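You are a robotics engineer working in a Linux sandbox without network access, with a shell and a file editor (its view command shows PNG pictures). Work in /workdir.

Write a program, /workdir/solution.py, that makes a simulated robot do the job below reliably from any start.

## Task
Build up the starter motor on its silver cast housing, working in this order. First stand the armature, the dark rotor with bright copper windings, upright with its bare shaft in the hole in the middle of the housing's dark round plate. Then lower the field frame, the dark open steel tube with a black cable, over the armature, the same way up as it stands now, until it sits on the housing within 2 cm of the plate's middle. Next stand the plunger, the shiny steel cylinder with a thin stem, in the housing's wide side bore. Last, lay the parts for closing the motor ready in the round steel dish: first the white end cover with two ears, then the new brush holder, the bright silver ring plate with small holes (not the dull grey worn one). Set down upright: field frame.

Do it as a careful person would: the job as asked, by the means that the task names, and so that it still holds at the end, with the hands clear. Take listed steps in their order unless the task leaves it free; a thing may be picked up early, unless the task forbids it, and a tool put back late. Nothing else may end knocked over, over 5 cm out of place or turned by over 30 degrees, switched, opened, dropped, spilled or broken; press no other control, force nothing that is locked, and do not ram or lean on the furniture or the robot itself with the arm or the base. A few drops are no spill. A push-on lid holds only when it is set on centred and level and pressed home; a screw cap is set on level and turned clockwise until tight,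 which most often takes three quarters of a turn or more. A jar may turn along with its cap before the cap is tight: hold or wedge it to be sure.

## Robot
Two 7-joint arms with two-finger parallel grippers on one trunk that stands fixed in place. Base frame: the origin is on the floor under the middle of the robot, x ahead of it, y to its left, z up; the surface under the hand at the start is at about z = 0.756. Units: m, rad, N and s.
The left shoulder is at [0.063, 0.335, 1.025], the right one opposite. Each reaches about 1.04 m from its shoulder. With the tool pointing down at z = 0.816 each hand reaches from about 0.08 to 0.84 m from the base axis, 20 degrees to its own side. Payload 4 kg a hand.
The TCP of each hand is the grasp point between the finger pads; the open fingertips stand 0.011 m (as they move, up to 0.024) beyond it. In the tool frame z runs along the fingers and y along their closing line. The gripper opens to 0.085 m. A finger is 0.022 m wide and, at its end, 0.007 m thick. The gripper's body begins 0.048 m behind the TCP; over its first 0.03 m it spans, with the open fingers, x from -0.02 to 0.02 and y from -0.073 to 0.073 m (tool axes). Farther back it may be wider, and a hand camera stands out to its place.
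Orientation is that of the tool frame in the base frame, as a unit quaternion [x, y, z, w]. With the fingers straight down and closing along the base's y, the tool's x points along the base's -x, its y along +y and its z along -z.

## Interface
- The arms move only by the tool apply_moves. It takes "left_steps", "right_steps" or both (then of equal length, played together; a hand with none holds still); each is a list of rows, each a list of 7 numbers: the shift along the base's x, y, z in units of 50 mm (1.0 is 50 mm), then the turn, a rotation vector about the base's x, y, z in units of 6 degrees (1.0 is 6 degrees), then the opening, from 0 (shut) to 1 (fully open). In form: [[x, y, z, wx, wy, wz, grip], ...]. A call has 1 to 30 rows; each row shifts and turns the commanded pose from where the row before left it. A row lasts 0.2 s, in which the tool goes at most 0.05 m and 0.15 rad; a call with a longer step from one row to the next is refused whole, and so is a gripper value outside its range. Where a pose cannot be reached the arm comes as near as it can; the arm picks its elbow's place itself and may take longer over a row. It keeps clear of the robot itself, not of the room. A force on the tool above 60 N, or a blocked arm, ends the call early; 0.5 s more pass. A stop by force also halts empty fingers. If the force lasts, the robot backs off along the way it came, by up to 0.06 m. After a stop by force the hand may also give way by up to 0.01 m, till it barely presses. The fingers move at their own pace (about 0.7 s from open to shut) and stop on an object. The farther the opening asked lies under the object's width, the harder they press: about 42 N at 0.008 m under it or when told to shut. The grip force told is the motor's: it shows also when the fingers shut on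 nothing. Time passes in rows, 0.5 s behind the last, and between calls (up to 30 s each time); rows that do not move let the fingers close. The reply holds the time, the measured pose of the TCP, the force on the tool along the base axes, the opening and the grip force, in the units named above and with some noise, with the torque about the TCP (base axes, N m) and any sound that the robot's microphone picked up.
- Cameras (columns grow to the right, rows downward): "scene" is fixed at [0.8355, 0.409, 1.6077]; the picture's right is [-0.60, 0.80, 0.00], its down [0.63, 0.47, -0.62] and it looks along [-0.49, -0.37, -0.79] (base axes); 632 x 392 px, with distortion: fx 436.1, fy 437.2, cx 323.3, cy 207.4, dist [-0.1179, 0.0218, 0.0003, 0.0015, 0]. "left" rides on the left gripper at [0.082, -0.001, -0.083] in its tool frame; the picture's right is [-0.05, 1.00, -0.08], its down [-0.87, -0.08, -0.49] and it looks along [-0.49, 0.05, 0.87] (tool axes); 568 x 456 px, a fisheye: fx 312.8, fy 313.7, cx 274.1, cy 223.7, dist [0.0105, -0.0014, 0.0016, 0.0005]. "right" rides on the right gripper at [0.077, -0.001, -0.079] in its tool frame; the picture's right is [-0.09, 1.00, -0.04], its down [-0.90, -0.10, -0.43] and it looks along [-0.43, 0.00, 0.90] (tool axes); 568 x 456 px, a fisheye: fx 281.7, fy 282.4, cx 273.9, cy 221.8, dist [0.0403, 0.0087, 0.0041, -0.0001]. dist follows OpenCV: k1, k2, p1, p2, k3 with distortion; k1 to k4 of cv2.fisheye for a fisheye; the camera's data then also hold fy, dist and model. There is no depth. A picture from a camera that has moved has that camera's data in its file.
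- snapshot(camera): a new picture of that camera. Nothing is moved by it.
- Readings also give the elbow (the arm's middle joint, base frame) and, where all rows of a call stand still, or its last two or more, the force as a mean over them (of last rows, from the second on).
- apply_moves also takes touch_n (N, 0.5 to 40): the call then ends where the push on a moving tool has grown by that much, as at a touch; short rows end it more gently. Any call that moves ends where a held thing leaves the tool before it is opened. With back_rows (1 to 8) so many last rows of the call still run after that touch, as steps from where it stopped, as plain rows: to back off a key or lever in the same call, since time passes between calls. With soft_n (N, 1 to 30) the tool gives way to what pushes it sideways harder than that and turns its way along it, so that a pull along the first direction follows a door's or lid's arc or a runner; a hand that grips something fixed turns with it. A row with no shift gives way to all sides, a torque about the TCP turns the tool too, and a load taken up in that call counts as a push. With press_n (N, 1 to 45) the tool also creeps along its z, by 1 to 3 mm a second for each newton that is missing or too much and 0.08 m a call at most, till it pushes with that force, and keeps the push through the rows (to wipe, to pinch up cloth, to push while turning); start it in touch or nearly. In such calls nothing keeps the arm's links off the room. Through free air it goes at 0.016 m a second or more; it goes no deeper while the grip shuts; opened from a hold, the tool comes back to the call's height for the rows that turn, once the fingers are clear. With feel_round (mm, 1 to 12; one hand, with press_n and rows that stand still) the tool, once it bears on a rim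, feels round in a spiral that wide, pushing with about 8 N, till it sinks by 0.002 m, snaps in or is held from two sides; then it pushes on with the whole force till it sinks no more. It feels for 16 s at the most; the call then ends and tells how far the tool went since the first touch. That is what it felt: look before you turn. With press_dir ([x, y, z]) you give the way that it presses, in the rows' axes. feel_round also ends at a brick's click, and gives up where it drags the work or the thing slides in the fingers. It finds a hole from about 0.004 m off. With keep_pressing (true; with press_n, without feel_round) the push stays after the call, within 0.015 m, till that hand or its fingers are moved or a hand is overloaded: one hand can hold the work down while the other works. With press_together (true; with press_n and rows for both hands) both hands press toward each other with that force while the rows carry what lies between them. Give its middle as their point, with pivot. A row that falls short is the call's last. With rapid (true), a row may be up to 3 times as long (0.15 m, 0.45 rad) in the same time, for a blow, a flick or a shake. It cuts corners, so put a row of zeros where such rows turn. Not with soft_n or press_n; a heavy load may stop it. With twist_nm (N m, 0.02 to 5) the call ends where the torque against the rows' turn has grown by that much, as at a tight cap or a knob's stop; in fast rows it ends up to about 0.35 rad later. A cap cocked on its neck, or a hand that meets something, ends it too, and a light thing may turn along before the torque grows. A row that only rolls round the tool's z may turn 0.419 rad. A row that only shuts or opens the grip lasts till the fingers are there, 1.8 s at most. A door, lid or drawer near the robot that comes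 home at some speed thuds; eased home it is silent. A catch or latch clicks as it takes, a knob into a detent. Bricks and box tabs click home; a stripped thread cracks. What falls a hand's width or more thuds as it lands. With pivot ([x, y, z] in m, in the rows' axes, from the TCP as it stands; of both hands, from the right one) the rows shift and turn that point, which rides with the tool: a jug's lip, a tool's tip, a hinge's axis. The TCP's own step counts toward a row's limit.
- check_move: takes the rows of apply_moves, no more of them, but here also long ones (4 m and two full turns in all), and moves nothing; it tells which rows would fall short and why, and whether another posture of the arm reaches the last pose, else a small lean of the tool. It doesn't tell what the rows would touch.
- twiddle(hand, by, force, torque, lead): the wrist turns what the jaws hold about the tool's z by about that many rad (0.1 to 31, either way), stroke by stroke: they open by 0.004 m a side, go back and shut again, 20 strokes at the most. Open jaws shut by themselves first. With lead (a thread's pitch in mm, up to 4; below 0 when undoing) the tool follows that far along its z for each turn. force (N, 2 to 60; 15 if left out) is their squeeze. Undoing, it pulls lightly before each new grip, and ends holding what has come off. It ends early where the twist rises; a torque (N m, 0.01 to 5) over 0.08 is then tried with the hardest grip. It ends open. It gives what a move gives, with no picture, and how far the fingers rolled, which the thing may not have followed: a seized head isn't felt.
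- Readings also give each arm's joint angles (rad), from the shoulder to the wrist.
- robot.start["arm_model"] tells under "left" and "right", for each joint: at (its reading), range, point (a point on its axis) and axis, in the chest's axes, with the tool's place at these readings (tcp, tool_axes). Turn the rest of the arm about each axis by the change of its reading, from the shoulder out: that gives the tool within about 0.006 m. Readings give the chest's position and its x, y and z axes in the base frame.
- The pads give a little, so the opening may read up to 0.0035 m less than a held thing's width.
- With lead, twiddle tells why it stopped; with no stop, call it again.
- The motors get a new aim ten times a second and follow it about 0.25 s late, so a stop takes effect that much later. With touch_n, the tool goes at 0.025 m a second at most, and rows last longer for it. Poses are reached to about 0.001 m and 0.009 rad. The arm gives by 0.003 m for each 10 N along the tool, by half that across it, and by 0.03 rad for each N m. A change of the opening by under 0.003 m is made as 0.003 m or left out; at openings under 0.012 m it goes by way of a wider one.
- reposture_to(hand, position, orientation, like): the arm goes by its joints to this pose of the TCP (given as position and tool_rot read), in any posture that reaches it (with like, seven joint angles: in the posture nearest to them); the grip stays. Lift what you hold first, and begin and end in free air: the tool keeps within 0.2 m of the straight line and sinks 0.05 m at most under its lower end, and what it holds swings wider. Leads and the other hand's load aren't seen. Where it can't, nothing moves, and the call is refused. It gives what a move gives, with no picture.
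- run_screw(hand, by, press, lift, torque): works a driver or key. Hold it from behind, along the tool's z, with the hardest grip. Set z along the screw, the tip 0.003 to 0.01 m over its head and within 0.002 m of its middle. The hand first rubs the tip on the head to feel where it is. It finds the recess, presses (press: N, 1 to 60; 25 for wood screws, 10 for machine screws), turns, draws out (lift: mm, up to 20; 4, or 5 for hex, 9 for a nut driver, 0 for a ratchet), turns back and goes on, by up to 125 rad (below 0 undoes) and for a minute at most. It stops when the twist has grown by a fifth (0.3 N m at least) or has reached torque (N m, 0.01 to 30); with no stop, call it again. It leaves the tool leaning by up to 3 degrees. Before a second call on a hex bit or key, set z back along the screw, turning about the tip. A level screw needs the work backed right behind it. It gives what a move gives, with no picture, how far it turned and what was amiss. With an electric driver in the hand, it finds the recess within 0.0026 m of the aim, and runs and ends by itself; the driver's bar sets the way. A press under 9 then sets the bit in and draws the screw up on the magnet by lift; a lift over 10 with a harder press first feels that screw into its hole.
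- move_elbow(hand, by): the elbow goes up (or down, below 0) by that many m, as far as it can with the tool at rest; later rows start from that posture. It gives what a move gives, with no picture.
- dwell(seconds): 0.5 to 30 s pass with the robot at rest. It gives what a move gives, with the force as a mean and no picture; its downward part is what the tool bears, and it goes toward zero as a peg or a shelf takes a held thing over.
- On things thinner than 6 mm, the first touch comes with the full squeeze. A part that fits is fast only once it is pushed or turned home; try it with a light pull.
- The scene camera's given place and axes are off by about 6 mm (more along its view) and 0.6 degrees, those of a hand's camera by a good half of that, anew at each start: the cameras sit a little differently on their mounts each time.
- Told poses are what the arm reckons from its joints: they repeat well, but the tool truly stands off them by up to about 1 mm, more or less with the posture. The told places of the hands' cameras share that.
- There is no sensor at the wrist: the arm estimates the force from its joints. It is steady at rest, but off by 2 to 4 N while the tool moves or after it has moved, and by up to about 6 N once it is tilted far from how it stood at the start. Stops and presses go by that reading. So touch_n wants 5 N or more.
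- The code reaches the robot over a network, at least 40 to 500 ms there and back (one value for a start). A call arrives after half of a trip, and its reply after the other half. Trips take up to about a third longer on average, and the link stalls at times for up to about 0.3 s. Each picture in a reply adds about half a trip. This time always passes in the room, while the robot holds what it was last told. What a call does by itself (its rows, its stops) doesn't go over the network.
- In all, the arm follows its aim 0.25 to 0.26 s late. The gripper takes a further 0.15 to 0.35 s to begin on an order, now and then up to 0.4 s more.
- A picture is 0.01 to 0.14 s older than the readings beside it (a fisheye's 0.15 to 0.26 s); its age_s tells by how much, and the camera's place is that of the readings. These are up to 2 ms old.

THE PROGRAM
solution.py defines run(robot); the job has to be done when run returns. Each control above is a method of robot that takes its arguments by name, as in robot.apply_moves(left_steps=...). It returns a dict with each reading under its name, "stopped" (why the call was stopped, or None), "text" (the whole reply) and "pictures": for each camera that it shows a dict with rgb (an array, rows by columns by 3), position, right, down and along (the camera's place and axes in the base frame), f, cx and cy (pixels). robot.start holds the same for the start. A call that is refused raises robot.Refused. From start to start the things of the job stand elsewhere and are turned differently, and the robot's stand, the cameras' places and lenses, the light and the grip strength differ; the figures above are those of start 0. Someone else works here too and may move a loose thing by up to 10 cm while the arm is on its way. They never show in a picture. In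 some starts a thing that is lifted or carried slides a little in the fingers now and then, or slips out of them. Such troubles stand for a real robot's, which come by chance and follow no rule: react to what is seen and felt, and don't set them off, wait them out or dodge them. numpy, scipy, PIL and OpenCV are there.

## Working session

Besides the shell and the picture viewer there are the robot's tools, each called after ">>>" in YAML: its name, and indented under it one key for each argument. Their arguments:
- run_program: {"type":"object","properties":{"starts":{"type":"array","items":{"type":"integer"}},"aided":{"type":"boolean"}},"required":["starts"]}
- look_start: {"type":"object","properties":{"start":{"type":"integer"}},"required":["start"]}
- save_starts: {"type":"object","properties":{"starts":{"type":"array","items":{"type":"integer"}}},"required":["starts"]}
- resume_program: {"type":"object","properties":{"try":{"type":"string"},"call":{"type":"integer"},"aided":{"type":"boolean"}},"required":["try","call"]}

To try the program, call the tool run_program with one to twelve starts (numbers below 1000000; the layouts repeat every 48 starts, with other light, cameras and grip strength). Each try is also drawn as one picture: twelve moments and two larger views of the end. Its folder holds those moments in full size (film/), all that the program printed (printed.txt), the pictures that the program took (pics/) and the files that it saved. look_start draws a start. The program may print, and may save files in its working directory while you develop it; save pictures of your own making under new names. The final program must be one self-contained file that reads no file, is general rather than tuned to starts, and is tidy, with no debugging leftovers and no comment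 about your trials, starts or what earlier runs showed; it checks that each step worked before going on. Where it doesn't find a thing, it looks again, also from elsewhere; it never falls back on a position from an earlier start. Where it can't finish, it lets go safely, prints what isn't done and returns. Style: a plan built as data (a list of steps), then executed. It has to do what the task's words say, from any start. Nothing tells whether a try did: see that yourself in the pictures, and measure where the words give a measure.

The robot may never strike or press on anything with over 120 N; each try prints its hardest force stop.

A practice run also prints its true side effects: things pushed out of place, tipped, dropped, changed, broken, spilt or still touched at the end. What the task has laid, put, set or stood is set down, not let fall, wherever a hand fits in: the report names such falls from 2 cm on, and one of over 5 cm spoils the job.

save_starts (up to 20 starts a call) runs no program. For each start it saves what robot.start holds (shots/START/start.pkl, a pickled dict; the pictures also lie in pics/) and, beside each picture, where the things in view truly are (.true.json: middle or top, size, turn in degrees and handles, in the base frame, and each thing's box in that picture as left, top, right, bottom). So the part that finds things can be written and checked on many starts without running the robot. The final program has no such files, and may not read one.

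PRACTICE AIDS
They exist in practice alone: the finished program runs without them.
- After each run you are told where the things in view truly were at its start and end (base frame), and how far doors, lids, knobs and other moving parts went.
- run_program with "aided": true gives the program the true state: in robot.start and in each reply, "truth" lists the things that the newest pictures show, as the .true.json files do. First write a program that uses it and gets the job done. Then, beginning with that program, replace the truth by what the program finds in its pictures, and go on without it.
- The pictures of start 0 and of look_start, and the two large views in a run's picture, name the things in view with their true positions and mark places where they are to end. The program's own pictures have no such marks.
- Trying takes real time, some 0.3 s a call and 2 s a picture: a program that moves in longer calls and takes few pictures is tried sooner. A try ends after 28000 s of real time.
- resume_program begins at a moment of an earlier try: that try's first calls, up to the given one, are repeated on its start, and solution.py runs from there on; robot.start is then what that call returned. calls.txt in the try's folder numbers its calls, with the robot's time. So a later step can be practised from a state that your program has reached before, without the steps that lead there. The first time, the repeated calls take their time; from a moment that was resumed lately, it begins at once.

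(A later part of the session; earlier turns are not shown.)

```bash
cd /workdir; mkdir -p dev view; cat > dev/common.py <<'EOF'
import pickle, json, glob, os, numpy as np, cv2
def load(s):
    return pickle.load(open(f'/workdir/shots/{s}/start.pkl','rb'))
def truth(s):
    d={}
    for c in ('scene','left','right'):
        for t in json.load(open(f'/workdir/shots/{s}/pics/000_{c}.true.json'))['things']:
            d.setdefault(t['name'],dict(t))
            if 'box' in t: d[t['name']]['box_'+c]=t['box']
    return d
def save(name,img):
    cv2.imwrite('/workdir/view/'+name,cv2.cvtColor(np.ascontiguousarray(img).astype(np.uint8),cv2.COLOR_RGB2BGR))
def tile(ims,n):
    h=max(i.shape[0] for i in ims); w=max(i.shape[1] for i in ims)
    rows=(len(ims)+n-1)//n
    out=np.zeros((rows*h,n*w,3),np.uint8)
    for k,i in enumerate(ims):
        if i.ndim==2: i=np.dstack([i]*3)
        out[k//n*h:k//n*h+i.shape[0],k%n*w:k%n*w+i.shape[1]]=i
    return out
EOF
cd dev; python3 -c "
from common import *
import collections
names=collections.Counter()
for s in range(60):
    t=truth(s)
    names.update(t.keys())
print(names)
for n in names:
    print(n)
    for s in list(range(0,24))+[48,49,50]:
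        t=truth(s).get(n)
        if t: print('  ',s,{k:v for k,v in t.items() if k!='name' and not k.startswith('box')})
" | tr -d "'" | cut -c1-170 | grep -v shut_open
```

```text
Counter({armature: 60, field frame: 60, field frame seat: 60, solenoid plunger: 60, end cover: 60, screw dish: 60, brush holder: 60, housing bearing bore: 59, field lead:
armature
   0 {centre: [0.485, -0.312, 0.861], size: [0.058, 0.058, 0.211], yaw: -4.0, tilt: 0, foot_top_z: [0.756, 0.967]}
   1 {centre: [0.489, -0.387, 0.87], size: [0.058, 0.058, 0.211], yaw: 131.0, tilt: 0, foot_top_z: [0.764, 0.975]}
   2 {centre: [0.491, -0.474, 0.861], size: [0.058, 0.058, 0.211], yaw: 11.0, tilt: 0, foot_top_z: [0.755, 0.966]}
   3 {centre: [0.486, -0.228, 0.864], size: [0.058, 0.058, 0.211], yaw: 8.0, tilt: 0, foot_top_z: [0.759, 0.97]}
   4 {centre: [0.474, -0.498, 0.871], size: [0.058, 0.058, 0.211], yaw: -6.0, tilt: 0, foot_top_z: [0.766, 0.977]}
   5 {centre: [0.628, -0.272, 0.858], size: [0.058, 0.058, 0.211], yaw: -54.0, tilt: 0, foot_top_z: [0.752, 0.963]}
   6 {centre: [0.488, -0.393, 0.872], size: [0.058, 0.058, 0.211], yaw: 38.0, tilt: 0, foot_top_z: [0.766, 0.978]}
   7 {centre: [0.505, -0.396, 0.872], size: [0.058, 0.058, 0.211], yaw: -65.0, tilt: 0, foot_top_z: [0.767, 0.978]}
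   8 {centre: [0.545, -0.35, 0.868], size: [0.058, 0.058, 0.211], yaw: 92.0, tilt: 0, foot_top_z: [0.763, 0.974]}
   9 {centre: [0.613, -0.383, 0.86], size: [0.058, 0.058, 0.211], yaw: 158.0, tilt: 0, foot_top_z: [0.754, 0.965]}
   10 {centre: [0.548, -0.314, 0.872], size: [0.058, 0.058, 0.211], yaw: -156.0, tilt: 0, foot_top_z: [0.767, 0.978]}
   11 {centre: [0.575, -0.35, 0.87], size: [0.058, 0.058, 0.211], yaw: 137.0, tilt: 0, foot_top_z: [0.764, 0.975]}
   12 {centre: [0.542, -0.502, 0.869], size: [0.058, 0.058, 0.211], yaw: 31.0, tilt: 0, foot_top_z: [0.763, 0.974]}
   13 {centre: [0.5, -0.322, 0.858], size: [0.058, 0.058, 0.211], yaw: 13.0, tilt: 0, foot_top_z: [0.752, 0.963]}
   14 {centre: [0.581, -0.334, 0.862], size: [0.058, 0.058, 0.211], yaw: -6.0, tilt: 0, foot_top_z: [0.757, 0.968]}
   15 {centre: [0.425, -0.419, 0.863], size: [0.058, 0.058, 0.211], yaw: -114.0, tilt: 0, foot_top_z: [0.757, 0.968]}
   16 {centre: [0.505, -0.58, 0.871], size: [0.058, 0.058, 0.211], yaw: -128.0, tilt: 0, foot_top_z: [0.765, 0.976]}
   17 {centre: [0.402, -0.505, 0.858], size: [0.058, 0.058, 0.211], yaw: 64.0, tilt: 0, foot_top_z: [0.753, 0.964]}
   18 {centre: [0.457, -0.305, 0.861], size: [0.058, 0.058, 0.211], yaw: -174.0, tilt: 0, foot_top_z: [0.756, 0.967]}
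   19 {centre: [0.525, -0.443, 0.869], size: [0.058, 0.058, 0.211], yaw: -163.0, tilt: 0, foot_top_z: [0.764, 0.975]}
   20 {centre: [0.576, -0.396, 0.864], size: [0.058, 0.058, 0.211], yaw: 177.0, tilt: 0, foot_top_z: [0.759, 0.97]}
   21 {centre: [0.41, -0.451, 0.867], size: [0.058, 0.058, 0.211], yaw: -151.0, tilt: 0, foot_top_z: [0.761, 0.972]}
   22 {centre: [0.468, -0.34, 0.861], size: [0.058, 0.058, 0.211], yaw: -46.0, tilt: 0, foot_top_z: [0.755, 0.966]}
   23 {centre: [0.417, -0.388, 0.868], size: [0.058, 0.058, 0.211], yaw: -16.0, tilt: 0, foot_top_z: [0.763, 0.974]}
   48 {centre: [0.485, -0.312, 0.861], size: [0.058, 0.058, 0.211], yaw: -4.0, tilt: 0, foot_top_z: [0.756, 0.967]}
   49 {centre: [0.489, -0.387, 0.87], size: [0.058, 0.058, 0.211], yaw: 131.0, tilt: 0, foot_top_z: [0.764, 0.975]}
   50 {centre: [0.491, -0.474, 0.861], size: [0.058, 0.058, 0.211], yaw: 11.0, tilt: 0, foot_top_z: [0.755, 0.966]}
housing bearing bore
   0 {top: [0.553, -0.092, 0.796], size: [0.015, 0.015], yaw: -84.0}
   1 {top: [0.516, -0.132, 0.804], size: [0.015, 0.015], yaw: -96.0}
   2 {top: [0.601, -0.178, 0.795], size: [0.015, 0.015], yaw: -95.0}
   3 {top: [0.625, -0.048, 0.799], size: [0.015, 0.015], yaw: -87.0}
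   4 {top: [0.541, -0.194, 0.806], size: [0.015, 0.015], yaw: -96.0}
   5 {top: [0.577, -0.117, 0.792], size: [0.015, 0.015], yaw: -88.0}
   6 {top: [0.564, -0.141, 0.806], size: [0.015, 0.015], yaw: -96.0}
   7 {top: [0.535, -0.042, 0.807], size: [0.015, 0.015], yaw: -87.0}
   8 {top: [0.602, -0.179, 0.803], size: [0.015, 0.015], yaw: -93.0}
   9 {top: [0.547, -0.042, 0.794], size: [0.015, 0.015], yaw: -84.0}
   10 {top: [0.594, -0.126, 0.807], size: [0.015, 0.015], yaw: -91.0}
   11 {top: [0.589, -0.085, 0.804], size: [0.015, 0.015], yaw: -84.0}
   12 {top: [0.569, -0.111, 0.803], size: [0.015, 0.015], yaw: -88.0}
   13 {top: [0.564, -0.147, 0.792], size: [0.015, 0.015], yaw: -92.0}
   14 {top: [0.547, -0.11, 0.797], size: [0.015, 0.015], yaw: -86.0}
   15 {top: [0.575, -0.166, 0.797], size: [0.015, 0.015], yaw: -91.0}
   16 {top: [0.572, -0.182, 0.805], size: [0.015, 0.015], yaw: -97.0}
   17 {top: [0.549, -0.196, 0.793], size: [0.015, 0.015], yaw: -95.0}
   18 {top: [0.608, -0.091, 0.796], size: [0.015, 0.015], yaw: -85.0}
   19 {top: [0.544, -0.106, 0.804], size: [0.015, 0.015], yaw: -92.0}
   20 {top: [0.546, -0.154, 0.799], size: [0.015, 0.015], yaw: -92.0}
   21 {top: [0.6, -0.22, 0.801], size: [0.015, 0.015], yaw: -97.0}
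   22 {top: [0.536, -0.135, 0.795], size: [0.015, 0.015], yaw: -91.0}
   23 {top: [0.553, -0.099, 0.803], size: [0.015, 0.015], yaw: -93.0}
   48 {top: [0.553, -0.092, 0.796], size: [0.015, 0.015], yaw: -84.0}
   49 {top: [0.516, -0.131, 0.804], size: [0.015, 0.015], yaw: -96.0}
   50 {top: [0.601, -0.178, 0.795], size: [0.015, 0.015], yaw: -95.0}
field frame
   0 {centre: [0.545, 0.143, 0.823], size: [0.095, 0.077, 0.135], yaw: -160.0, tilt: 0, foot_top_z: [0.756, 0.891]}
   1 {centre: [0.53, 0.108, 0.832], size: [0.095, 0.077, 0.135], yaw: 80.0, tilt: 0, foot_top_z: [0.764, 0.899]}
   2 {centre: [0.641, 0.096, 0.823], size: [0.095, 0.077, 0.135], yaw: -95.0, tilt: 0, foot_top_z: [0.755, 0.89]}
   3 {centre: [0.621, 0.229, 0.826], size: [0.095, 0.077, 0.135], yaw: -87.0, tilt: 0, foot_top_z: [0.759, 0.894]}
   4 {centre: [0.597, 0.068, 0.833], size: [0.095, 0.077, 0.135], yaw: -147.0, tilt: 0, foot_top_z: [0.766, 0.901]}
   5 {centre: [0.601, 0.161, 0.82], size: [0.095, 0.077, 0.135], yaw: 116.0, tilt: 0, foot_top_z: [0.752, 0.887]}
   6 {centre: [0.605, 0.077, 0.834], size: [0.095, 0.077, 0.135], yaw: 166.0, tilt: 0, foot_top_z: [0.766, 0.901]}
   7 {centre: [0.548, 0.189, 0.834], size: [0.095, 0.077, 0.135], yaw: -168.0, tilt: 0, foot_top_z: [0.767, 0.902]}
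   8 {centre: [0.598, 0.068, 0.83], size: [0.095, 0.077, 0.135], yaw: 61.0, tilt: 0, foot_top_z: [0.763, 0.898]}
   9 {centre: [0.521, 0.206, 0.822], size: [0.095, 0.077, 0.135], yaw: 100.0, tilt: 0, foot_top_z: [0.754, 0.889]}
   10 {centre: [0.602, 0.248, 0.834], size: [0.095, 0.077, 0.135], yaw: 85.0, tilt: 0, foot_top_z: [0.767, 0.902]}
   11 {centre: [0.558, 0.176, 0.832], size: [0.095, 0.077, 0.135], yaw: 29.0, tilt: 0, foot_top_z: [0.764, 0.899]}
   12 {centre: [0.554, 0.124, 0.831], size: [0.095, 0.077, 0.135], yaw: 94.0, tilt: 0, foot_top_z: [0.763, 0.898]}
   13 {centre: [0.606, 0.127, 0.82], size: [0.095, 0.077, 0.135], yaw: 88.0, tilt: 0, foot_top_z: [0.752, 0.887]}
   14 {centre: [0.519, 0.163, 0.824], size: [0.095, 0.077, 0.135], yaw: -107.0, tilt: 0, foot_top_z: [0.757, 0.892]}
   15 {centre: [0.562, 0.09, 0.825], size: [0.095, 0.077, 0.135], yaw: -17.0, tilt: 0, foot_top_z: [0.757, 0.892]}
   16 {centre: [0.606, 0.07, 0.833], size: [0.095, 0.077, 0.135], yaw: 46.0, tilt: 0, foot_top_z: [0.765, 0.9]}
   17 {centre: [0.587, 0.079, 0.82], size: [0.095, 0.077, 0.135], yaw: -95.0, tilt: 0, foot_top_z: [0.753, 0.888]}
   18 {centre: [0.609, 0.181, 0.823], size: [0.095, 0.077, 0.135], yaw: 91.0, tilt: 0, foot_top_z: [0.756, 0.891]}
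   19 {centre: [0.543, 0.165, 0.831], size: [0.095, 0.077, 0.135], yaw: -92.0, tilt: 0, foot_top_z: [0.764, 0.899]}
   20 {centre: [0.561, 0.066, 0.826], size: [0.095, 0.077, 0.135], yaw: -158.0, tilt: 0, foot_top_z: [0.759, 0.894]}
   21 {centre: [0.64, 0.092, 0.829], size: [0.095, 0.077, 0.135], yaw: 174.0, tilt: 0, foot_top_z: [0.761, 0.896]}
   22 {centre: [0.555, 0.113, 0.823], size: [0.095, 0.077, 0.135], yaw: -72.0, tilt: 0, foot_top_z: [0.755, 0.89]}
   23 {centre: [0.54, 0.126, 0.83], size: [0.095, 0.077, 0.135], yaw: -1.0, tilt: 0, foot_top_z: [0.763, 0.898]}
   48 {centre: [0.545, 0.143, 0.823], size: [0.095, 0.077, 0.135], yaw: -160.0, tilt: 0, foot_top_z: [0.756, 0.891]}
   49 {centre: [0.53, 0.108, 0.832], size: [0.095, 0.077, 0.135], yaw: 80.0, tilt: 0, foot_top_z: [0.764, 0.899]}
   50 {centre: [0.641, 0.096, 0.823], size: [0.095, 0.077, 0.135], yaw: -95.0, tilt: 0, foot_top_z: [0.755, 0.89]}
field frame seat
   0 {top: [0.553, -0.092, 0.838], size: [0.084, 0.084], yaw: -84.0}
   1 {top: [0.516, -0.132, 0.846], size: [0.084, 0.084], yaw: -96.0}
   2 {top: [0.601, -0.178, 0.837], size: [0.084, 0.084], yaw: -95.0}
   3 {top: [0.625, -0.048, 0.841], size: [0.084, 0.084], yaw: -87.0}
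   4 {top: [0.541, -0.194, 0.848], size: [0.084, 0.084], yaw: -96.0}
   5 {top: [0.577, -0.117, 0.834], size: [0.084, 0.084], yaw: -88.0}
   6 {top: [0.564, -0.141, 0.848], size: [0.084, 0.084], yaw: -96.0}
   7 {top: [0.535, -0.042, 0.849], size: [0.084, 0.084], yaw: -87.0}
   8 {top: [0.602, -0.179, 0.845], size: [0.084, 0.084], yaw: -93.0}
   9 {top: [0.547, -0.042, 0.836], size: [0.084, 0.084], yaw: -84.0}
   10 {top: [0.594, -0.126, 0.849], size: [0.084, 0.084], yaw: -91.0}
   11 {top: [0.589, -0.085, 0.846], size: [0.084, 0.084], yaw: -84.0}
   12 {top: [0.569, -0.111, 0.845], size: [0.084, 0.084], yaw: -88.0}
   13 {top: [0.564, -0.147, 0.834], size: [0.084, 0.084], yaw: -92.0}
   14 {top: [0.547, -0.11, 0.839], size: [0.084, 0.084], yaw: -86.0}
   15 {top: [0.575, -0.166, 0.839], size: [0.084, 0.084], yaw: -91.0}
   16 {top: [0.572, -0.182, 0.847], size: [0.084, 0.084], yaw: -97.0}
   17 {top: [0.549, -0.196, 0.835], size: [0.084, 0.084], yaw: -95.0}
   18 {top: [0.608, -0.091, 0.838], size: [0.084, 0.084], yaw: -85.0}
   19 {top: [0.544, -0.106, 0.846], size: [0.084, 0.084], yaw: -92.0}
   20 {top: [0.546, -0.154, 0.841], size: [0.084, 0.084], yaw: -92.0}
   21 {top: [0.6, -0.22, 0.843], size: [0.084, 0.084], yaw: -97.0}
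   22 {top: [0.536, -0.135, 0.837], size: [0.084, 0.084], yaw: -91.0}
   23 {top: [0.553, -0.099, 0.845], size: [0.084, 0.084], yaw: -93.0}
   48 {top: [0.553, -0.092, 0.838], size: [0.084, 0.084], yaw: -84.0}
   49 {top: [0.516, -0.131, 0.846], size: [0.084, 0.084], yaw: -96.0}
   50 {top: [0.601, -0.178, 0.837], size: [0.084, 0.084], yaw: -95.0}
solenoid plunger
   0 {centre: [0.431, -0.201, 0.767], size: [0.023, 0.023, 0.1], yaw: -83.0, tilt: 90, foot_top_z: [0.756, 0.778]}
   1 {centre: [0.374, -0.213, 0.776], size: [0.023, 0.023, 0.1], yaw: -95.0, tilt: 90, foot_top_z: [0.764, 0.787]}
   2 {centre: [0.46, -0.261, 0.767], size: [0.023, 0.023, 0.1], yaw: -94.0, tilt: 90, foot_top_z: [0.755, 0.778]}
   3 {centre: [0.498, -0.151, 0.77], size: [0.023, 0.023, 0.1], yaw: -85.0, tilt: 90, foot_top_z: [0.759, 0.781]}
   4 {centre: [0.399, -0.274, 0.777], size: [0.023, 0.023, 0.1], yaw: -95.0, tilt: 90, foot_top_z: [0.766, 0.788]}
   5 {centre: [0.448, -0.218, 0.764], size: [0.023, 0.023, 0.1], yaw: -86.0, tilt: 90, foot_top_z: [0.752, 0.775]}
   6 {centre: [0.421, -0.222, 0.778], size: [0.023, 0.023, 0.1], yaw: -95.0, tilt: 90, foot_top_z: [0.766, 0.789]}
   7 {centre: [0.407, -0.143, 0.778], size: [0.023, 0.023, 0.1], yaw: -86.0, tilt: 90, foot_top_z: [0.767, 0.79]}
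   8 {centre: [0.466, -0.268, 0.774], size: [0.023, 0.023, 0.1], yaw: -91.0, tilt: 90, foot_top_z: [0.763, 0.786]}
   9 {centre: [0.426, -0.151, 0.766], size: [0.023, 0.023, 0.1], yaw: -82.0, tilt: 90, foot_top_z: [0.754, 0.777]}
   10 {centre: [0.461, -0.22, 0.778], size: [0.023, 0.023, 0.1], yaw: -89.0, tilt: 90, foot_top_z: [0.767, 0.79]}
   11 {centre: [0.466, -0.193, 0.775], size: [0.023, 0.023, 0.1], yaw: -83.0, tilt: 90, foot_top_z: [0.764, 0.787]}
   12 {centre: [0.439, -0.21, 0.775], size: [0.023, 0.023, 0.1], yaw: -87.0, tilt: 90, foot_top_z: [0.763, 0.786]}
   13 {centre: [0.429, -0.238, 0.763], size: [0.023, 0.023, 0.1], yaw: -91.0, tilt: 90, foot_top_z: [0.752, 0.775]}
   14 {centre: [0.421, -0.214, 0.768], size: [0.023, 0.023, 0.1], yaw: -85.0, tilt: 90, foot_top_z: [0.757, 0.779]}
   15 {centre: [0.442, -0.26, 0.769], size: [0.023, 0.023, 0.1], yaw: -89.0, tilt: 90, foot_top_z: [0.757, 0.78]}
   16 {centre: [0.429, -0.261, 0.776], size: [0.023, 0.023, 0.1], yaw: -95.0, tilt: 90, foot_top_z: [0.765, 0.788]}
   17 {centre: [0.408, -0.279, 0.764], size: [0.023, 0.023, 0.1], yaw: -94.0, tilt: 90, foot_top_z: [0.753, 0.775]}
   18 {centre: [0.483, -0.197, 0.767], size: [0.023, 0.023, 0.1], yaw: -84.0, tilt: 90, foot_top_z: [0.756, 0.779]}
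   19 {centre: [0.409, -0.197, 0.775], size: [0.023, 0.023, 0.1], yaw: -90.0, tilt: 90, foot_top_z: [0.764, 0.786]}
   20 {centre: [0.411, -0.246, 0.77], size: [0.023, 0.023, 0.1], yaw: -91.0, tilt: 90, foot_top_z: [0.759, 0.781]}
   21 {centre: [0.457, -0.3, 0.772], size: [0.023, 0.023, 0.1], yaw: -95.0, tilt: 90, foot_top_z: [0.761, 0.784]}
   22 {centre: [0.402, -0.229, 0.766], size: [0.023, 0.023, 0.1], yaw: -89.0, tilt: 90, foot_top_z: [0.755, 0.778]}
   23 {centre: [0.416, -0.188, 0.774], size: [0.023, 0.023, 0.1], yaw: -91.0, tilt: 90, foot_top_z: [0.763, 0.785]}
   48 {centre: [0.431, -0.201, 0.767], size: [0.023, 0.023, 0.1], yaw: -83.0, tilt: 90, foot_top_z: [0.756, 0.778]}
   49 {centre: [0.374, -0.212, 0.776], size: [0.023, 0.023, 0.1], yaw: -95.0, tilt: 90, foot_top_z: [0.764, 0.787]}
   50 {centre: [0.46, -0.261, 0.767], size: [0.023, 0.023, 0.1], yaw: -94.0, tilt: 90, foot_top_z: [0.755, 0.778]}
end cover
   0 {centre: [0.563, 0.299, 0.775], size: [0.11, 0.084, 0.038], yaw: 100.0, tilt: 0, foot_top_z: [0.756, 0.794]}
   1 {centre: [0.622, 0.277, 0.783], size: [0.11, 0.084, 0.038], yaw: -106.0, tilt: 0, foot_top_z: [0.764, 0.802]}
   2 {centre: [0.722, 0.231, 0.774], size: [0.11, 0.084, 0.038], yaw: -100.0, tilt: 0, foot_top_z: [0.755, 0.793]}
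   3 {centre: [0.692, 0.368, 0.778], size: [0.11, 0.084, 0.038], yaw: -178.0, tilt: 0, foot_top_z: [0.759, 0.797]}
   4 {centre: [0.647, 0.194, 0.785], size: [0.11, 0.084, 0.038], yaw: 0.0, tilt: 0, foot_top_z: [0.766, 0.804]}
   5 {centre: [0.642, 0.302, 0.772], size: [0.11, 0.084, 0.038], yaw: -93.0, tilt: 1, foot_top_z: [0.752, 0.792]}
   6 {centre: [0.681, 0.263, 0.785], size: [0.11, 0.084, 0.038], yaw: -81.0, tilt: 0, foot_top_z: [0.766, 0.804]}
   7 {centre: [0.605, 0.345, 0.786], size: [0.11, 0.084, 0.038], yaw: -105.0, tilt: 0, foot_top_z: [0.767, 0.805]}
   8 {centre: [0.69, 0.237, 0.782], size: [0.11, 0.084, 0.038], yaw: -95.0, tilt: 0, foot_top_z: [0.763, 0.801]}
   9 {centre: [0.398, 0.305, 0.773], size: [0.11, 0.084, 0.038], yaw: 175.0, tilt: 0, foot_top_z: [0.754, 0.792]}
   10 {centre: [0.488, 0.427, 0.786], size: [0.11, 0.084, 0.038], yaw: 165.0, tilt: 0, foot_top_z: [0.767, 0.805]}
   11 {centre: [0.642, 0.312, 0.783], size: [0.11, 0.084, 0.038], yaw: 15.0, tilt: 0, foot_top_z: [0.764, 0.802]}
   12 {centre: [0.639, 0.32, 0.782], size: [0.11, 0.084, 0.038], yaw: -95.0, tilt: 0, foot_top_z: [0.763, 0.801]}
   13 {centre: [0.649, 0.245, 0.771], size: [0.11, 0.084, 0.038], yaw: 25.0, tilt: 0, foot_top_z: [0.752, 0.79]}
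   14 {centre: [0.594, 0.282, 0.776], size: [0.11, 0.084, 0.038], yaw: -160.0, tilt: 0, foot_top_z: [0.757, 0.795]}
< truncated lines 158-193 >
... 0.094], yaw: 140.0}
   23 {top: [0.444, 0.332, 0.777], size: [0.094, 0.094], yaw: 176.0}
   48 {top: [0.408, 0.341, 0.77], size: [0.094, 0.094], yaw: -44.0}
   49 {top: [0.448, 0.347, 0.778], size: [0.094, 0.094], yaw: 118.0}
   50 {top: [0.528, 0.337, 0.769], size: [0.094, 0.094], yaw: -135.0}
brush holder
   0 {centre: [0.388, 0.121, 0.765], size: [0.075, 0.075, 0.019], yaw: -43.0, tilt: 0, foot_top_z: [0.756, 0.775]}
   1 {centre: [0.408, 0.121, 0.774], size: [0.075, 0.075, 0.019], yaw: -143.0, tilt: 0, foot_top_z: [0.764, 0.783]}
   2 {centre: [0.503, 0.03, 0.765], size: [0.075, 0.075, 0.019], yaw: -50.0, tilt: 0, foot_top_z: [0.755, 0.774]}
   3 {centre: [0.449, 0.045, 0.768], size: [0.075, 0.075, 0.019], yaw: 0.0, tilt: 0, foot_top_z: [0.759, 0.778]}
   4 {centre: [0.42, 0.071, 0.775], size: [0.075, 0.075, 0.019], yaw: 120.0, tilt: 0, foot_top_z: [0.766, 0.785]}
   5 {centre: [0.441, 0.103, 0.762], size: [0.075, 0.075, 0.019], yaw: 50.0, tilt: 0, foot_top_z: [0.752, 0.771]}
   6 {centre: [0.43, 0.104, 0.776], size: [0.075, 0.075, 0.019], yaw: 70.0, tilt: 0, foot_top_z: [0.766, 0.785]}
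   7 {centre: [0.371, 0.238, 0.776], size: [0.075, 0.075, 0.019], yaw: -59.0, tilt: 0, foot_top_z: [0.767, 0.786]}
   8 {centre: [0.442, -0.159, 0.772], size: [0.075, 0.075, 0.019], yaw: 105.0, tilt: 0, foot_top_z: [0.763, 0.782]}
   9 {centre: [0.365, 0.188, 0.764], size: [0.075, 0.075, 0.019], yaw: -93.0, tilt: 0, foot_top_z: [0.754, 0.773]}
   10 {centre: [0.467, 0.088, 0.776], size: [0.075, 0.075, 0.019], yaw: -109.0, tilt: 0, foot_top_z: [0.767, 0.786]}
   11 {centre: [0.428, 0.138, 0.774], size: [0.075, 0.075, 0.019], yaw: 20.0, tilt: 0, foot_top_z: [0.764, 0.783]}
   12 {centre: [0.399, 0.001, 0.773], size: [0.075, 0.075, 0.019], yaw: -118.0, tilt: 0, foot_top_z: [0.763, 0.782]}
   13 {centre: [0.412, 0.052, 0.762], size: [0.075, 0.075, 0.019], yaw: -168.0, tilt: 0, foot_top_z: [0.752, 0.771]}
   14 {centre: [0.4, 0.136, 0.766], size: [0.075, 0.075, 0.019], yaw: -60.0, tilt: 0, foot_top_z: [0.757, 0.776]}
   15 {centre: [0.435, 0.036, 0.767], size: [0.075, 0.075, 0.019], yaw: 128.0, tilt: 0, foot_top_z: [0.757, 0.776]}
   16 {centre: [0.507, 0.069, 0.775], size: [0.075, 0.075, 0.019], yaw: 171.0, tilt: 0, foot_top_z: [0.765, 0.784]}
   17 {centre: [0.438, 0.029, 0.762], size: [0.075, 0.075, 0.019], yaw: -112.0, tilt: 0, foot_top_z: [0.753, 0.772]}
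   18 {centre: [0.484, 0.121, 0.765], size: [0.075, 0.075, 0.019], yaw: 110.0, tilt: 0, foot_top_z: [0.756, 0.775]}
   19 {centre: [0.422, 0.166, 0.773], size: [0.075, 0.075, 0.019], yaw: 8.0, tilt: 0, foot_top_z: [0.764, 0.783]}
   20 {centre: [0.389, -0.141, 0.768], size: [0.075, 0.075, 0.019], yaw: 169.0, tilt: 0, foot_top_z: [0.759, 0.778]}
   21 {centre: [0.539, 0.043, 0.771], size: [0.075, 0.075, 0.019], yaw: 93.0, tilt: 0, foot_top_z: [0.761, 0.78]}
   22 {centre: [0.43, 0.11, 0.765], size: [0.075, 0.075, 0.019], yaw: 158.0, tilt: 0, foot_top_z: [0.755, 0.774]}
   23 {centre: [0.391, 0.121, 0.772], size: [0.075, 0.075, 0.019], yaw: -8.0, tilt: 0, foot_top_z: [0.763, 0.782]}
   48 {centre: [0.388, 0.121, 0.765], size: [0.075, 0.075, 0.019], yaw: -43.0, tilt: 0, foot_top_z: [0.756, 0.775]}
   49 {centre: [0.408, 0.121, 0.774], size: [0.075, 0.075, 0.019], yaw: -143.0, tilt: 0, foot_top_z: [0.764, 0.783]}
   50 {centre: [0.503, 0.03, 0.765], size: [0.075, 0.075, 0.019], yaw: -50.0, tilt: 0, foot_top_z: [0.755, 0.774]}
field lead
   0 {centre: [0.484, 0.164, 0.797], corners: [[0.502, 0.151, 0.871], [0.43, 0.183, 0.76], [0.43, 0.183, 0.76], [0.502, 0.151, 0.871]], top_z: 0.871}
   1 {centre: [0.579, 0.151, 0.806], corners: [[0.623, 0.189, 0.769], [0.623, 0.189, 0.769], [0.559, 0.143, 0.879], [0.559, 0.143, 0.879]], top_z: 0.879}
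   2 {centre: [0.595, 0.05, 0.797], corners: [[0.616, 0.06, 0.87], [0.616, 0.06, 0.87], [0.555, 0.009, 0.76], [0.555, 0.009, 0.76]], top_z: 0.87}
   3 {centre: [0.584, 0.176, 0.8], corners: [[0.602, 0.189, 0.874], [0.602, 0.189, 0.874], [0.55, 0.129, 0.763], [0.55, 0.129, 0.763]], top_z: 0.874}
   4 {centre: [0.532, 0.075, 0.807], corners: [[0.552, 0.065, 0.881], [0.475, 0.081, 0.77], [0.475, 0.081, 0.77], [0.552, 0.065, 0.881]], top_z: 0.881}
   5 {centre: [0.616, 0.224, 0.794], corners: [[0.632, 0.279, 0.758], [0.632, 0.279, 0.758], [0.604, 0.205, 0.867], [0.604, 0.205, 0.867]], top_z: 0.867}
   6 {centre: [0.565, 0.129, 0.808], corners: [[0.573, 0.108, 0.882], [0.531, 0.175, 0.771], [0.531, 0.175, 0.771], [0.573, 0.108, 0.882]], top_z: 0.882}
   7 {centre: [0.49, 0.218, 0.808], corners: [[0.506, 0.202, 0.882], [0.439, 0.245, 0.772], [0.439, 0.245, 0.772], [0.506, 0.202, 0.882]], top_z: 0.882}
   8 {centre: [0.658, 0.093, 0.804], corners: [[0.711, 0.114, 0.768], [0.711, 0.114, 0.768], [0.635, 0.091, 0.878], [0.635, 0.091, 0.878]], top_z: 0.878}
   9 {centre: [0.553, 0.263, 0.796], corners: [[0.581, 0.313, 0.759], [0.581, 0.313, 0.759], [0.536, 0.248, 0.869], [0.536, 0.248, 0.869]], top_z: 0.869}
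   10 {centre: [0.647, 0.296, 0.808], corners: [[0.686, 0.337, 0.772], [0.686, 0.337, 0.772], [0.627, 0.285, 0.882], [0.627, 0.285, 0.882]], top_z: 0.882}
   11 {centre: [0.623, 0.165, 0.806], corners: [[0.679, 0.155, 0.77], [0.603, 0.176, 0.879], [0.603, 0.176, 0.879], [0.679, 0.155, 0.77]], top_z: 0.879}
   12 {centre: [0.59, 0.178, 0.804], corners: [[0.623, 0.225, 0.768], [0.623, 0.225, 0.768], [0.572, 0.164, 0.878], [0.572, 0.164, 0.878]], top_z: 0.878}
   13 {centre: [0.649, 0.176, 0.793], corners: [[0.687, 0.219, 0.757], [0.687, 0.219, 0.757], [0.629, 0.165, 0.867], [0.629, 0.165, 0.867]], top_z: 0.867}
   14 {centre: [0.465, 0.125, 0.798], corners: [[0.487, 0.133, 0.872], [0.487, 0.133, 0.872], [0.419, 0.091, 0.762], [0.419, 0.091, 0.762]], top_z: 0.872}
   15 {centre: [0.599, 0.036, 0.799], corners: [[0.631, -0.011, 0.763], [0.593, 0.058, 0.872], [0.593, 0.058, 0.872], [0.631, -0.011, 0.763]], top_z: 0.872}
   16 {centre: [0.67, 0.079, 0.807], corners: [[0.727, 0.086, 0.771], [0.727, 0.086, 0.771], [0.648, 0.083, 0.88], [0.648, 0.083, 0.88]], top_z: 0.88}
   17 {centre: [0.541, 0.032, 0.794], corners: [[0.561, 0.042, 0.868], [0.561, 0.042, 0.868], [0.502, -0.009, 0.757], [0.502, -0.009, 0.757]], top_z: 0.868}
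   18 {centre: [0.649, 0.233, 0.797], corners: [[0.684, 0.279, 0.761], [0.684, 0.279, 0.761], [0.63, 0.221, 0.871], [0.63, 0.221, 0.871]], top_z: 0.871}
   19 {centre: [0.501, 0.115, 0.805], corners: [[0.52, 0.127, 0.879], [0.52, 0.127, 0.879], [0.463, 0.072, 0.768], [0.463, 0.072, 0.768]], top_z: 0.879}
   20 {centre: [0.498, 0.084, 0.8], corners: [[0.517, 0.071, 0.874], [0.443, 0.101, 0.763], [0.443, 0.101, 0.763], [0.517, 0.071, 0.874]], top_z: 0.874}
   21 {centre: [0.593, 0.137, 0.802], corners: [[0.604, 0.117, 0.876], [0.552, 0.177, 0.766], [0.552, 0.177, 0.766], [0.604, 0.117, 0.876]], top_z: 0.876}
   22 {centre: [0.532, 0.052, 0.796], corners: [[0.546, 0.07, 0.87], [0.546, 0.07, 0.87], [0.511, -0.001, 0.76], [0.511, -0.001, 0.76]], top_z: 0.87}
   23 {centre: [0.59, 0.084, 0.804], corners: [[0.634, 0.048, 0.768], [0.578, 0.104, 0.878], [0.578, 0.104, 0.878], [0.634, 0.048, 0.768]], top_z: 0.878}
   48 {centre: [0.484, 0.164, 0.797], corners: [[0.502, 0.151, 0.871], [0.43, 0.183, 0.76], [0.43, 0.183, 0.76], [0.502, 0.151, 0.871]], top_z: 0.871}
   49 {centre: [0.579, 0.151, 0.806], corners: [[0.623, 0.189, 0.769], [0.623, 0.189, 0.769], [0.559, 0.143, 0.879], [0.559, 0.143, 0.879]], top_z: 0.879}
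   50 {centre: [0.596, 0.049, 0.797], corners: [[0.616, 0.06, 0.87], [0.616, 0.06, 0.87], [0.555, 0.009, 0.76], [0.555, 0.009, 0.76]], top_z: 0.87}
drive housing
   0 {centre: [0.53, -0.048, 0.799], size: [0.209, 0.184, 0.086], yaw: -84.0, tilt: 0, foot_top_z: [0.756, 0.842]}
   1 {centre: [0.503, -0.083, 0.807], size: [0.209, 0.184, 0.086], yaw: -96.0, tilt: 0, foot_top_z: [0.764, 0.85]}
   2 {centre: [0.588, -0.13, 0.798], size: [0.209, 0.184, 0.086], yaw: -95.0, tilt: 0, foot_top_z: [0.755, 0.841]}
   3 {centre: [0.604, -0.002, 0.802], size: [0.209, 0.184, 0.086], yaw: -87.0, tilt: 0, foot_top_z: [0.759, 0.845]}
   4 {centre: [0.528, -0.145, 0.809], size: [0.209, 0.184, 0.086], yaw: -96.0, tilt: 0, foot_top_z: [0.766, 0.852]}
   5 {centre: [0.557, -0.071, 0.795], size: [0.209, 0.184, 0.086], yaw: -88.0, tilt: 0, foot_top_z: [0.752, 0.838]}
   6 {centre: [0.551, -0.093, 0.809], size: [0.209, 0.184, 0.086], yaw: -96.0, tilt: 0, foot_top_z: [0.766, 0.852]}
   7 {centre: [0.515, 0.004, 0.81], size: [0.209, 0.184, 0.086], yaw: -87.0, tilt: 0, foot_top_z: [0.767, 0.853]}
   8 {centre: [0.587, -0.131, 0.806], size: [0.209, 0.184, 0.086], yaw: -93.0, tilt: 0, foot_top_z: [0.763, 0.849]}
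   9 {centre: [0.524, 0.003, 0.797], size: [0.209, 0.184, 0.086], yaw: -84.0, tilt: 0, foot_top_z: [0.754, 0.84]}
   10 {centre: [0.577, -0.079, 0.81], size: [0.209, 0.184, 0.086], yaw: -91.0, tilt: 0, foot_top_z: [0.767, 0.853]}
   11 {centre: [0.566, -0.04, 0.807], size: [0.209, 0.184, 0.086], yaw: -84.0, tilt: 0, foot_top_z: [0.764, 0.85]}
   12 {centre: [0.55, -0.065, 0.806], size: [0.209, 0.184, 0.086], yaw: -88.0, tilt: 0, foot_top_z: [0.763, 0.849]}
   13 {centre: [0.548, -0.1, 0.795], size: [0.209, 0.184, 0.086], yaw: -92.0, tilt: 0, foot_top_z: [0.752, 0.838]}
   14 {centre: [0.526, -0.065, 0.8], size: [0.209, 0.184, 0.086], yaw: -86.0, tilt: 0, foot_top_z: [0.757, 0.843]}
   15 {centre: [0.558, -0.119, 0.8], size: [0.209, 0.184, 0.086], yaw: -91.0, tilt: 0, foot_top_z: [0.757, 0.843]}
   16 {centre: [0.56, -0.133, 0.808], size: [0.209, 0.184, 0.086], yaw: -97.0, tilt: 0, foot_top_z: [0.765, 0.851]}
   17 {centre: [0.535, -0.148, 0.796], size: [0.209, 0.184, 0.086], yaw: -95.0, tilt: 0, foot_top_z: [0.753, 0.839]}
   18 {centre: [0.586, -0.046, 0.799], size: [0.209, 0.184, 0.086], yaw: -85.0, tilt: 0, foot_top_z: [0.756, 0.842]}
   19 {centre: [0.528, -0.058, 0.807], size: [0.209, 0.184, 0.086], yaw: -92.0, tilt: 0, foot_top_z: [0.764, 0.85]}
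   20 {centre: [0.53, -0.107, 0.802], size: [0.209, 0.184, 0.086], yaw: -92.0, tilt: 0, foot_top_z: [0.759, 0.845]}
   21 {centre: [0.587, -0.172, 0.804], size: [0.209, 0.184, 0.086], yaw: -97.0, tilt: 0, foot_top_z: [0.761, 0.847]}
   22 {centre: [0.519, -0.088, 0.798], size: [0.209, 0.184, 0.086], yaw: -91.0, tilt: 0, foot_top_z: [0.755, 0.841]}
   23 {centre: [0.537, -0.052, 0.806], size: [0.209, 0.184, 0.086], yaw: -93.0, tilt: 0, foot_top_z: [0.763, 0.849]}
   48 {centre: [0.53, -0.048, 0.799], size: [0.209, 0.184, 0.086], yaw: -84.0, tilt: 0, foot_top_z: [0.756, 0.842]}
   49 {centre: [0.503, -0.083, 0.807], size: [0.209, 0.184, 0.086], yaw: -96.0, tilt: 0, foot_top_z: [0.764, 0.85]}
   50 {centre: [0.588, -0.13, 0.798], size: [0.209, 0.184, 0.086], yaw: -95.0, tilt: 0, foot_top_z: [0.755, 0.841]}
number two carbon brush
steel parts dish
   0 {centre: [0.408, 0.341, 0.777], size: [0.15, 0.146, 0.042], yaw: -44.0, tilt: 0, foot_top_z: [0.756, 0.798]}
   1 {centre: [0.448, 0.347, 0.785], size: [0.15, 0.146, 0.042], yaw: 118.0, tilt: 0, foot_top_z: [0.764, 0.806]}
   2 {centre: [0.528, 0.337, 0.776], size: [0.15, 0.146, 0.042], yaw: -135.0, tilt: 0, foot_top_z: [0.755, 0.797]}
   3 {centre: [0.489, 0.254, 0.78], size: [0.15, 0.146, 0.042], yaw: -84.0, tilt: 0, foot_top_z: [0.759, 0.801]}
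   4 {centre: [0.469, 0.304, 0.787], size: [0.15, 0.146, 0.042], yaw: 162.0, tilt: 0, foot_top_z: [0.766, 0.808]}
   5 {centre: [0.43, 0.382, 0.773], size: [0.15, 0.146, 0.042], yaw: 96.0, tilt: 0, foot_top_z: [0.752, 0.794]}
   6 {centre: [0.516, 0.396, 0.787], size: [0.15, 0.146, 0.042], yaw: 42.0, tilt: 0, foot_top_z: [0.766, 0.808]}
   7 {centre: [0.407, 0.433, 0.788], size: [0.15, 0.146, 0.042], yaw: 71.0, tilt: 0, foot_top_z: [0.767, 0.809]}
   8 {centre: [0.505, 0.298, 0.784], size: [0.15, 0.146, 0.042], yaw: -59.0, tilt: 0, foot_top_z: [0.763, 0.805]}
   9 {centre: [0.348, 0.453, 0.775], size: [0.15, 0.146, 0.042], yaw: -164.0, tilt: 0, foot_top_z: [0.754, 0.796]}
   10 {centre: [0.459, 0.246, 0.788], size: [0.15, 0.146, 0.042], yaw: -77.0, tilt: 0, foot_top_z: [0.767, 0.809]}
   11 {centre: [0.448, 0.336, 0.785], size: [0.15, 0.146, 0.042], yaw: 178.0, tilt: 0, foot_top_z: [0.764, 0.806]}
   12 {centre: [0.463, 0.336, 0.784], size: [0.15, 0.146, 0.042], yaw: 165.0, tilt: 0, foot_top_z: [0.763, 0.805]}
   13 {centre: [0.434, 0.196, 0.773], size: [0.15, 0.146, 0.042], yaw: 79.0, tilt: 0, foot_top_z: [0.752, 0.794]}
   14 {centre: [0.388, 0.334, 0.778], size: [0.15, 0.146, 0.042], yaw: 87.0, tilt: 0, foot_top_z: [0.757, 0.799]}
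   15 {centre: [0.437, 0.258, 0.778], size: [0.15, 0.146, 0.042], yaw: -180.0, tilt: 0, foot_top_z: [0.757, 0.799]}
   16 {centre: [0.521, 0.294, 0.786], size: [0.15, 0.146, 0.042], yaw: -118.0, tilt: 0, foot_top_z: [0.765, 0.807]}
   17 {centre: [0.503, 0.265, 0.774], size: [0.15, 0.146, 0.042], yaw: 169.0, tilt: 0, foot_top_z: [0.753, 0.795]}
   18 {centre: [0.471, 0.403, 0.777], size: [0.15, 0.146, 0.042], yaw: -50.0, tilt: 0, foot_top_z: [0.756, 0.798]}
   19 {centre: [0.406, 0.36, 0.785], size: [0.15, 0.146, 0.042], yaw: -73.0, tilt: 0, foot_top_z: [0.764, 0.806]}
   20 {centre: [0.429, 0.355, 0.78], size: [0.15, 0.146, 0.042], yaw: -78.0, tilt: 0, foot_top_z: [0.759, 0.801]}
   23 {centre: [0.444, 0.332, 0.784], size: [0.15, 0.146, 0.042], yaw: 176.0, tilt: 0, foot_top_z: [0.763, 0.805]}
   48 {centre: [0.408, 0.341, 0.777], size: [0.15, 0.146, 0.042], yaw: -44.0, tilt: 0, foot_top_z: [0.756, 0.798]}
   49 {centre: [0.448, 0.347, 0.785], size: [0.15, 0.146, 0.042], yaw: 118.0, tilt: 0, foot_top_z: [0.764, 0.806]}
   50 {centre: [0.528, 0.337, 0.776], size: [0.15, 0.146, 0.042], yaw: -135.0, tilt: 0, foot_top_z: [0.755, 0.797]}
number three carbon brush
shift lever
number four carbon brush
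plunger bore
   2 {top: [0.568, -0.068, 0.773], size: [0.036, 0.036], yaw: -95.0}
   5 {top: [0.529, -0.012, 0.77], size: [0.036, 0.036], yaw: -88.0}
   10 {top: [0.552, -0.018, 0.785], size: [0.036, 0.036], yaw: -91.0}
   12 {top: [0.523, -0.005, 0.781], size: [0.036, 0.036], yaw: -88.0}
   13 {top: [0.525, -0.039, 0.77], size: [0.036, 0.036], yaw: -92.0}
   20 {top: [0.507, -0.046, 0.777], size: [0.036, 0.036], yaw: -92.0}
   23 {top: [0.515, 0.01, 0.781], size: [0.036, 0.036], yaw: -93.0}
number one carbon brush
nut driver
   9 {centre: [0.57, 0.503, 0.768], size: [0.203, 0.028, 0.028], yaw: -120.0, tilt: 1, foot_top_z: [0.753, 0.783]}
foil seal
   13 {centre: [0.764, -0.455, 0.821], corners: [[0.791, -0.428, 0.821], [0.754, -0.419, 0.82], [0.738, -0.482, 0.821], [0.775, -0.492, 0.821]], top_z: 0.823, own_corners
   16 {centre: [0.745, -0.506, 0.834], corners: [[0.774, -0.481, 0.834], [0.738, -0.469, 0.833], [0.717, -0.53, 0.834], [0.753, -0.543, 0.834]], top_z: 0.836, own_corners
six by eighty-five millimetre hex bolt
   16 {centre: [0.75, -0.372, 0.769], size: [0.011, 0.01, 0.083], yaw: 71.0, tilt: 88, foot_top_z: [0.763, 0.775]}
   49 {centre: [0.696, -0.319, 0.768], size: [0.012, 0.01, 0.089], yaw: 71.0, tilt: 89, foot_top_z: [0.762, 0.775]}
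```

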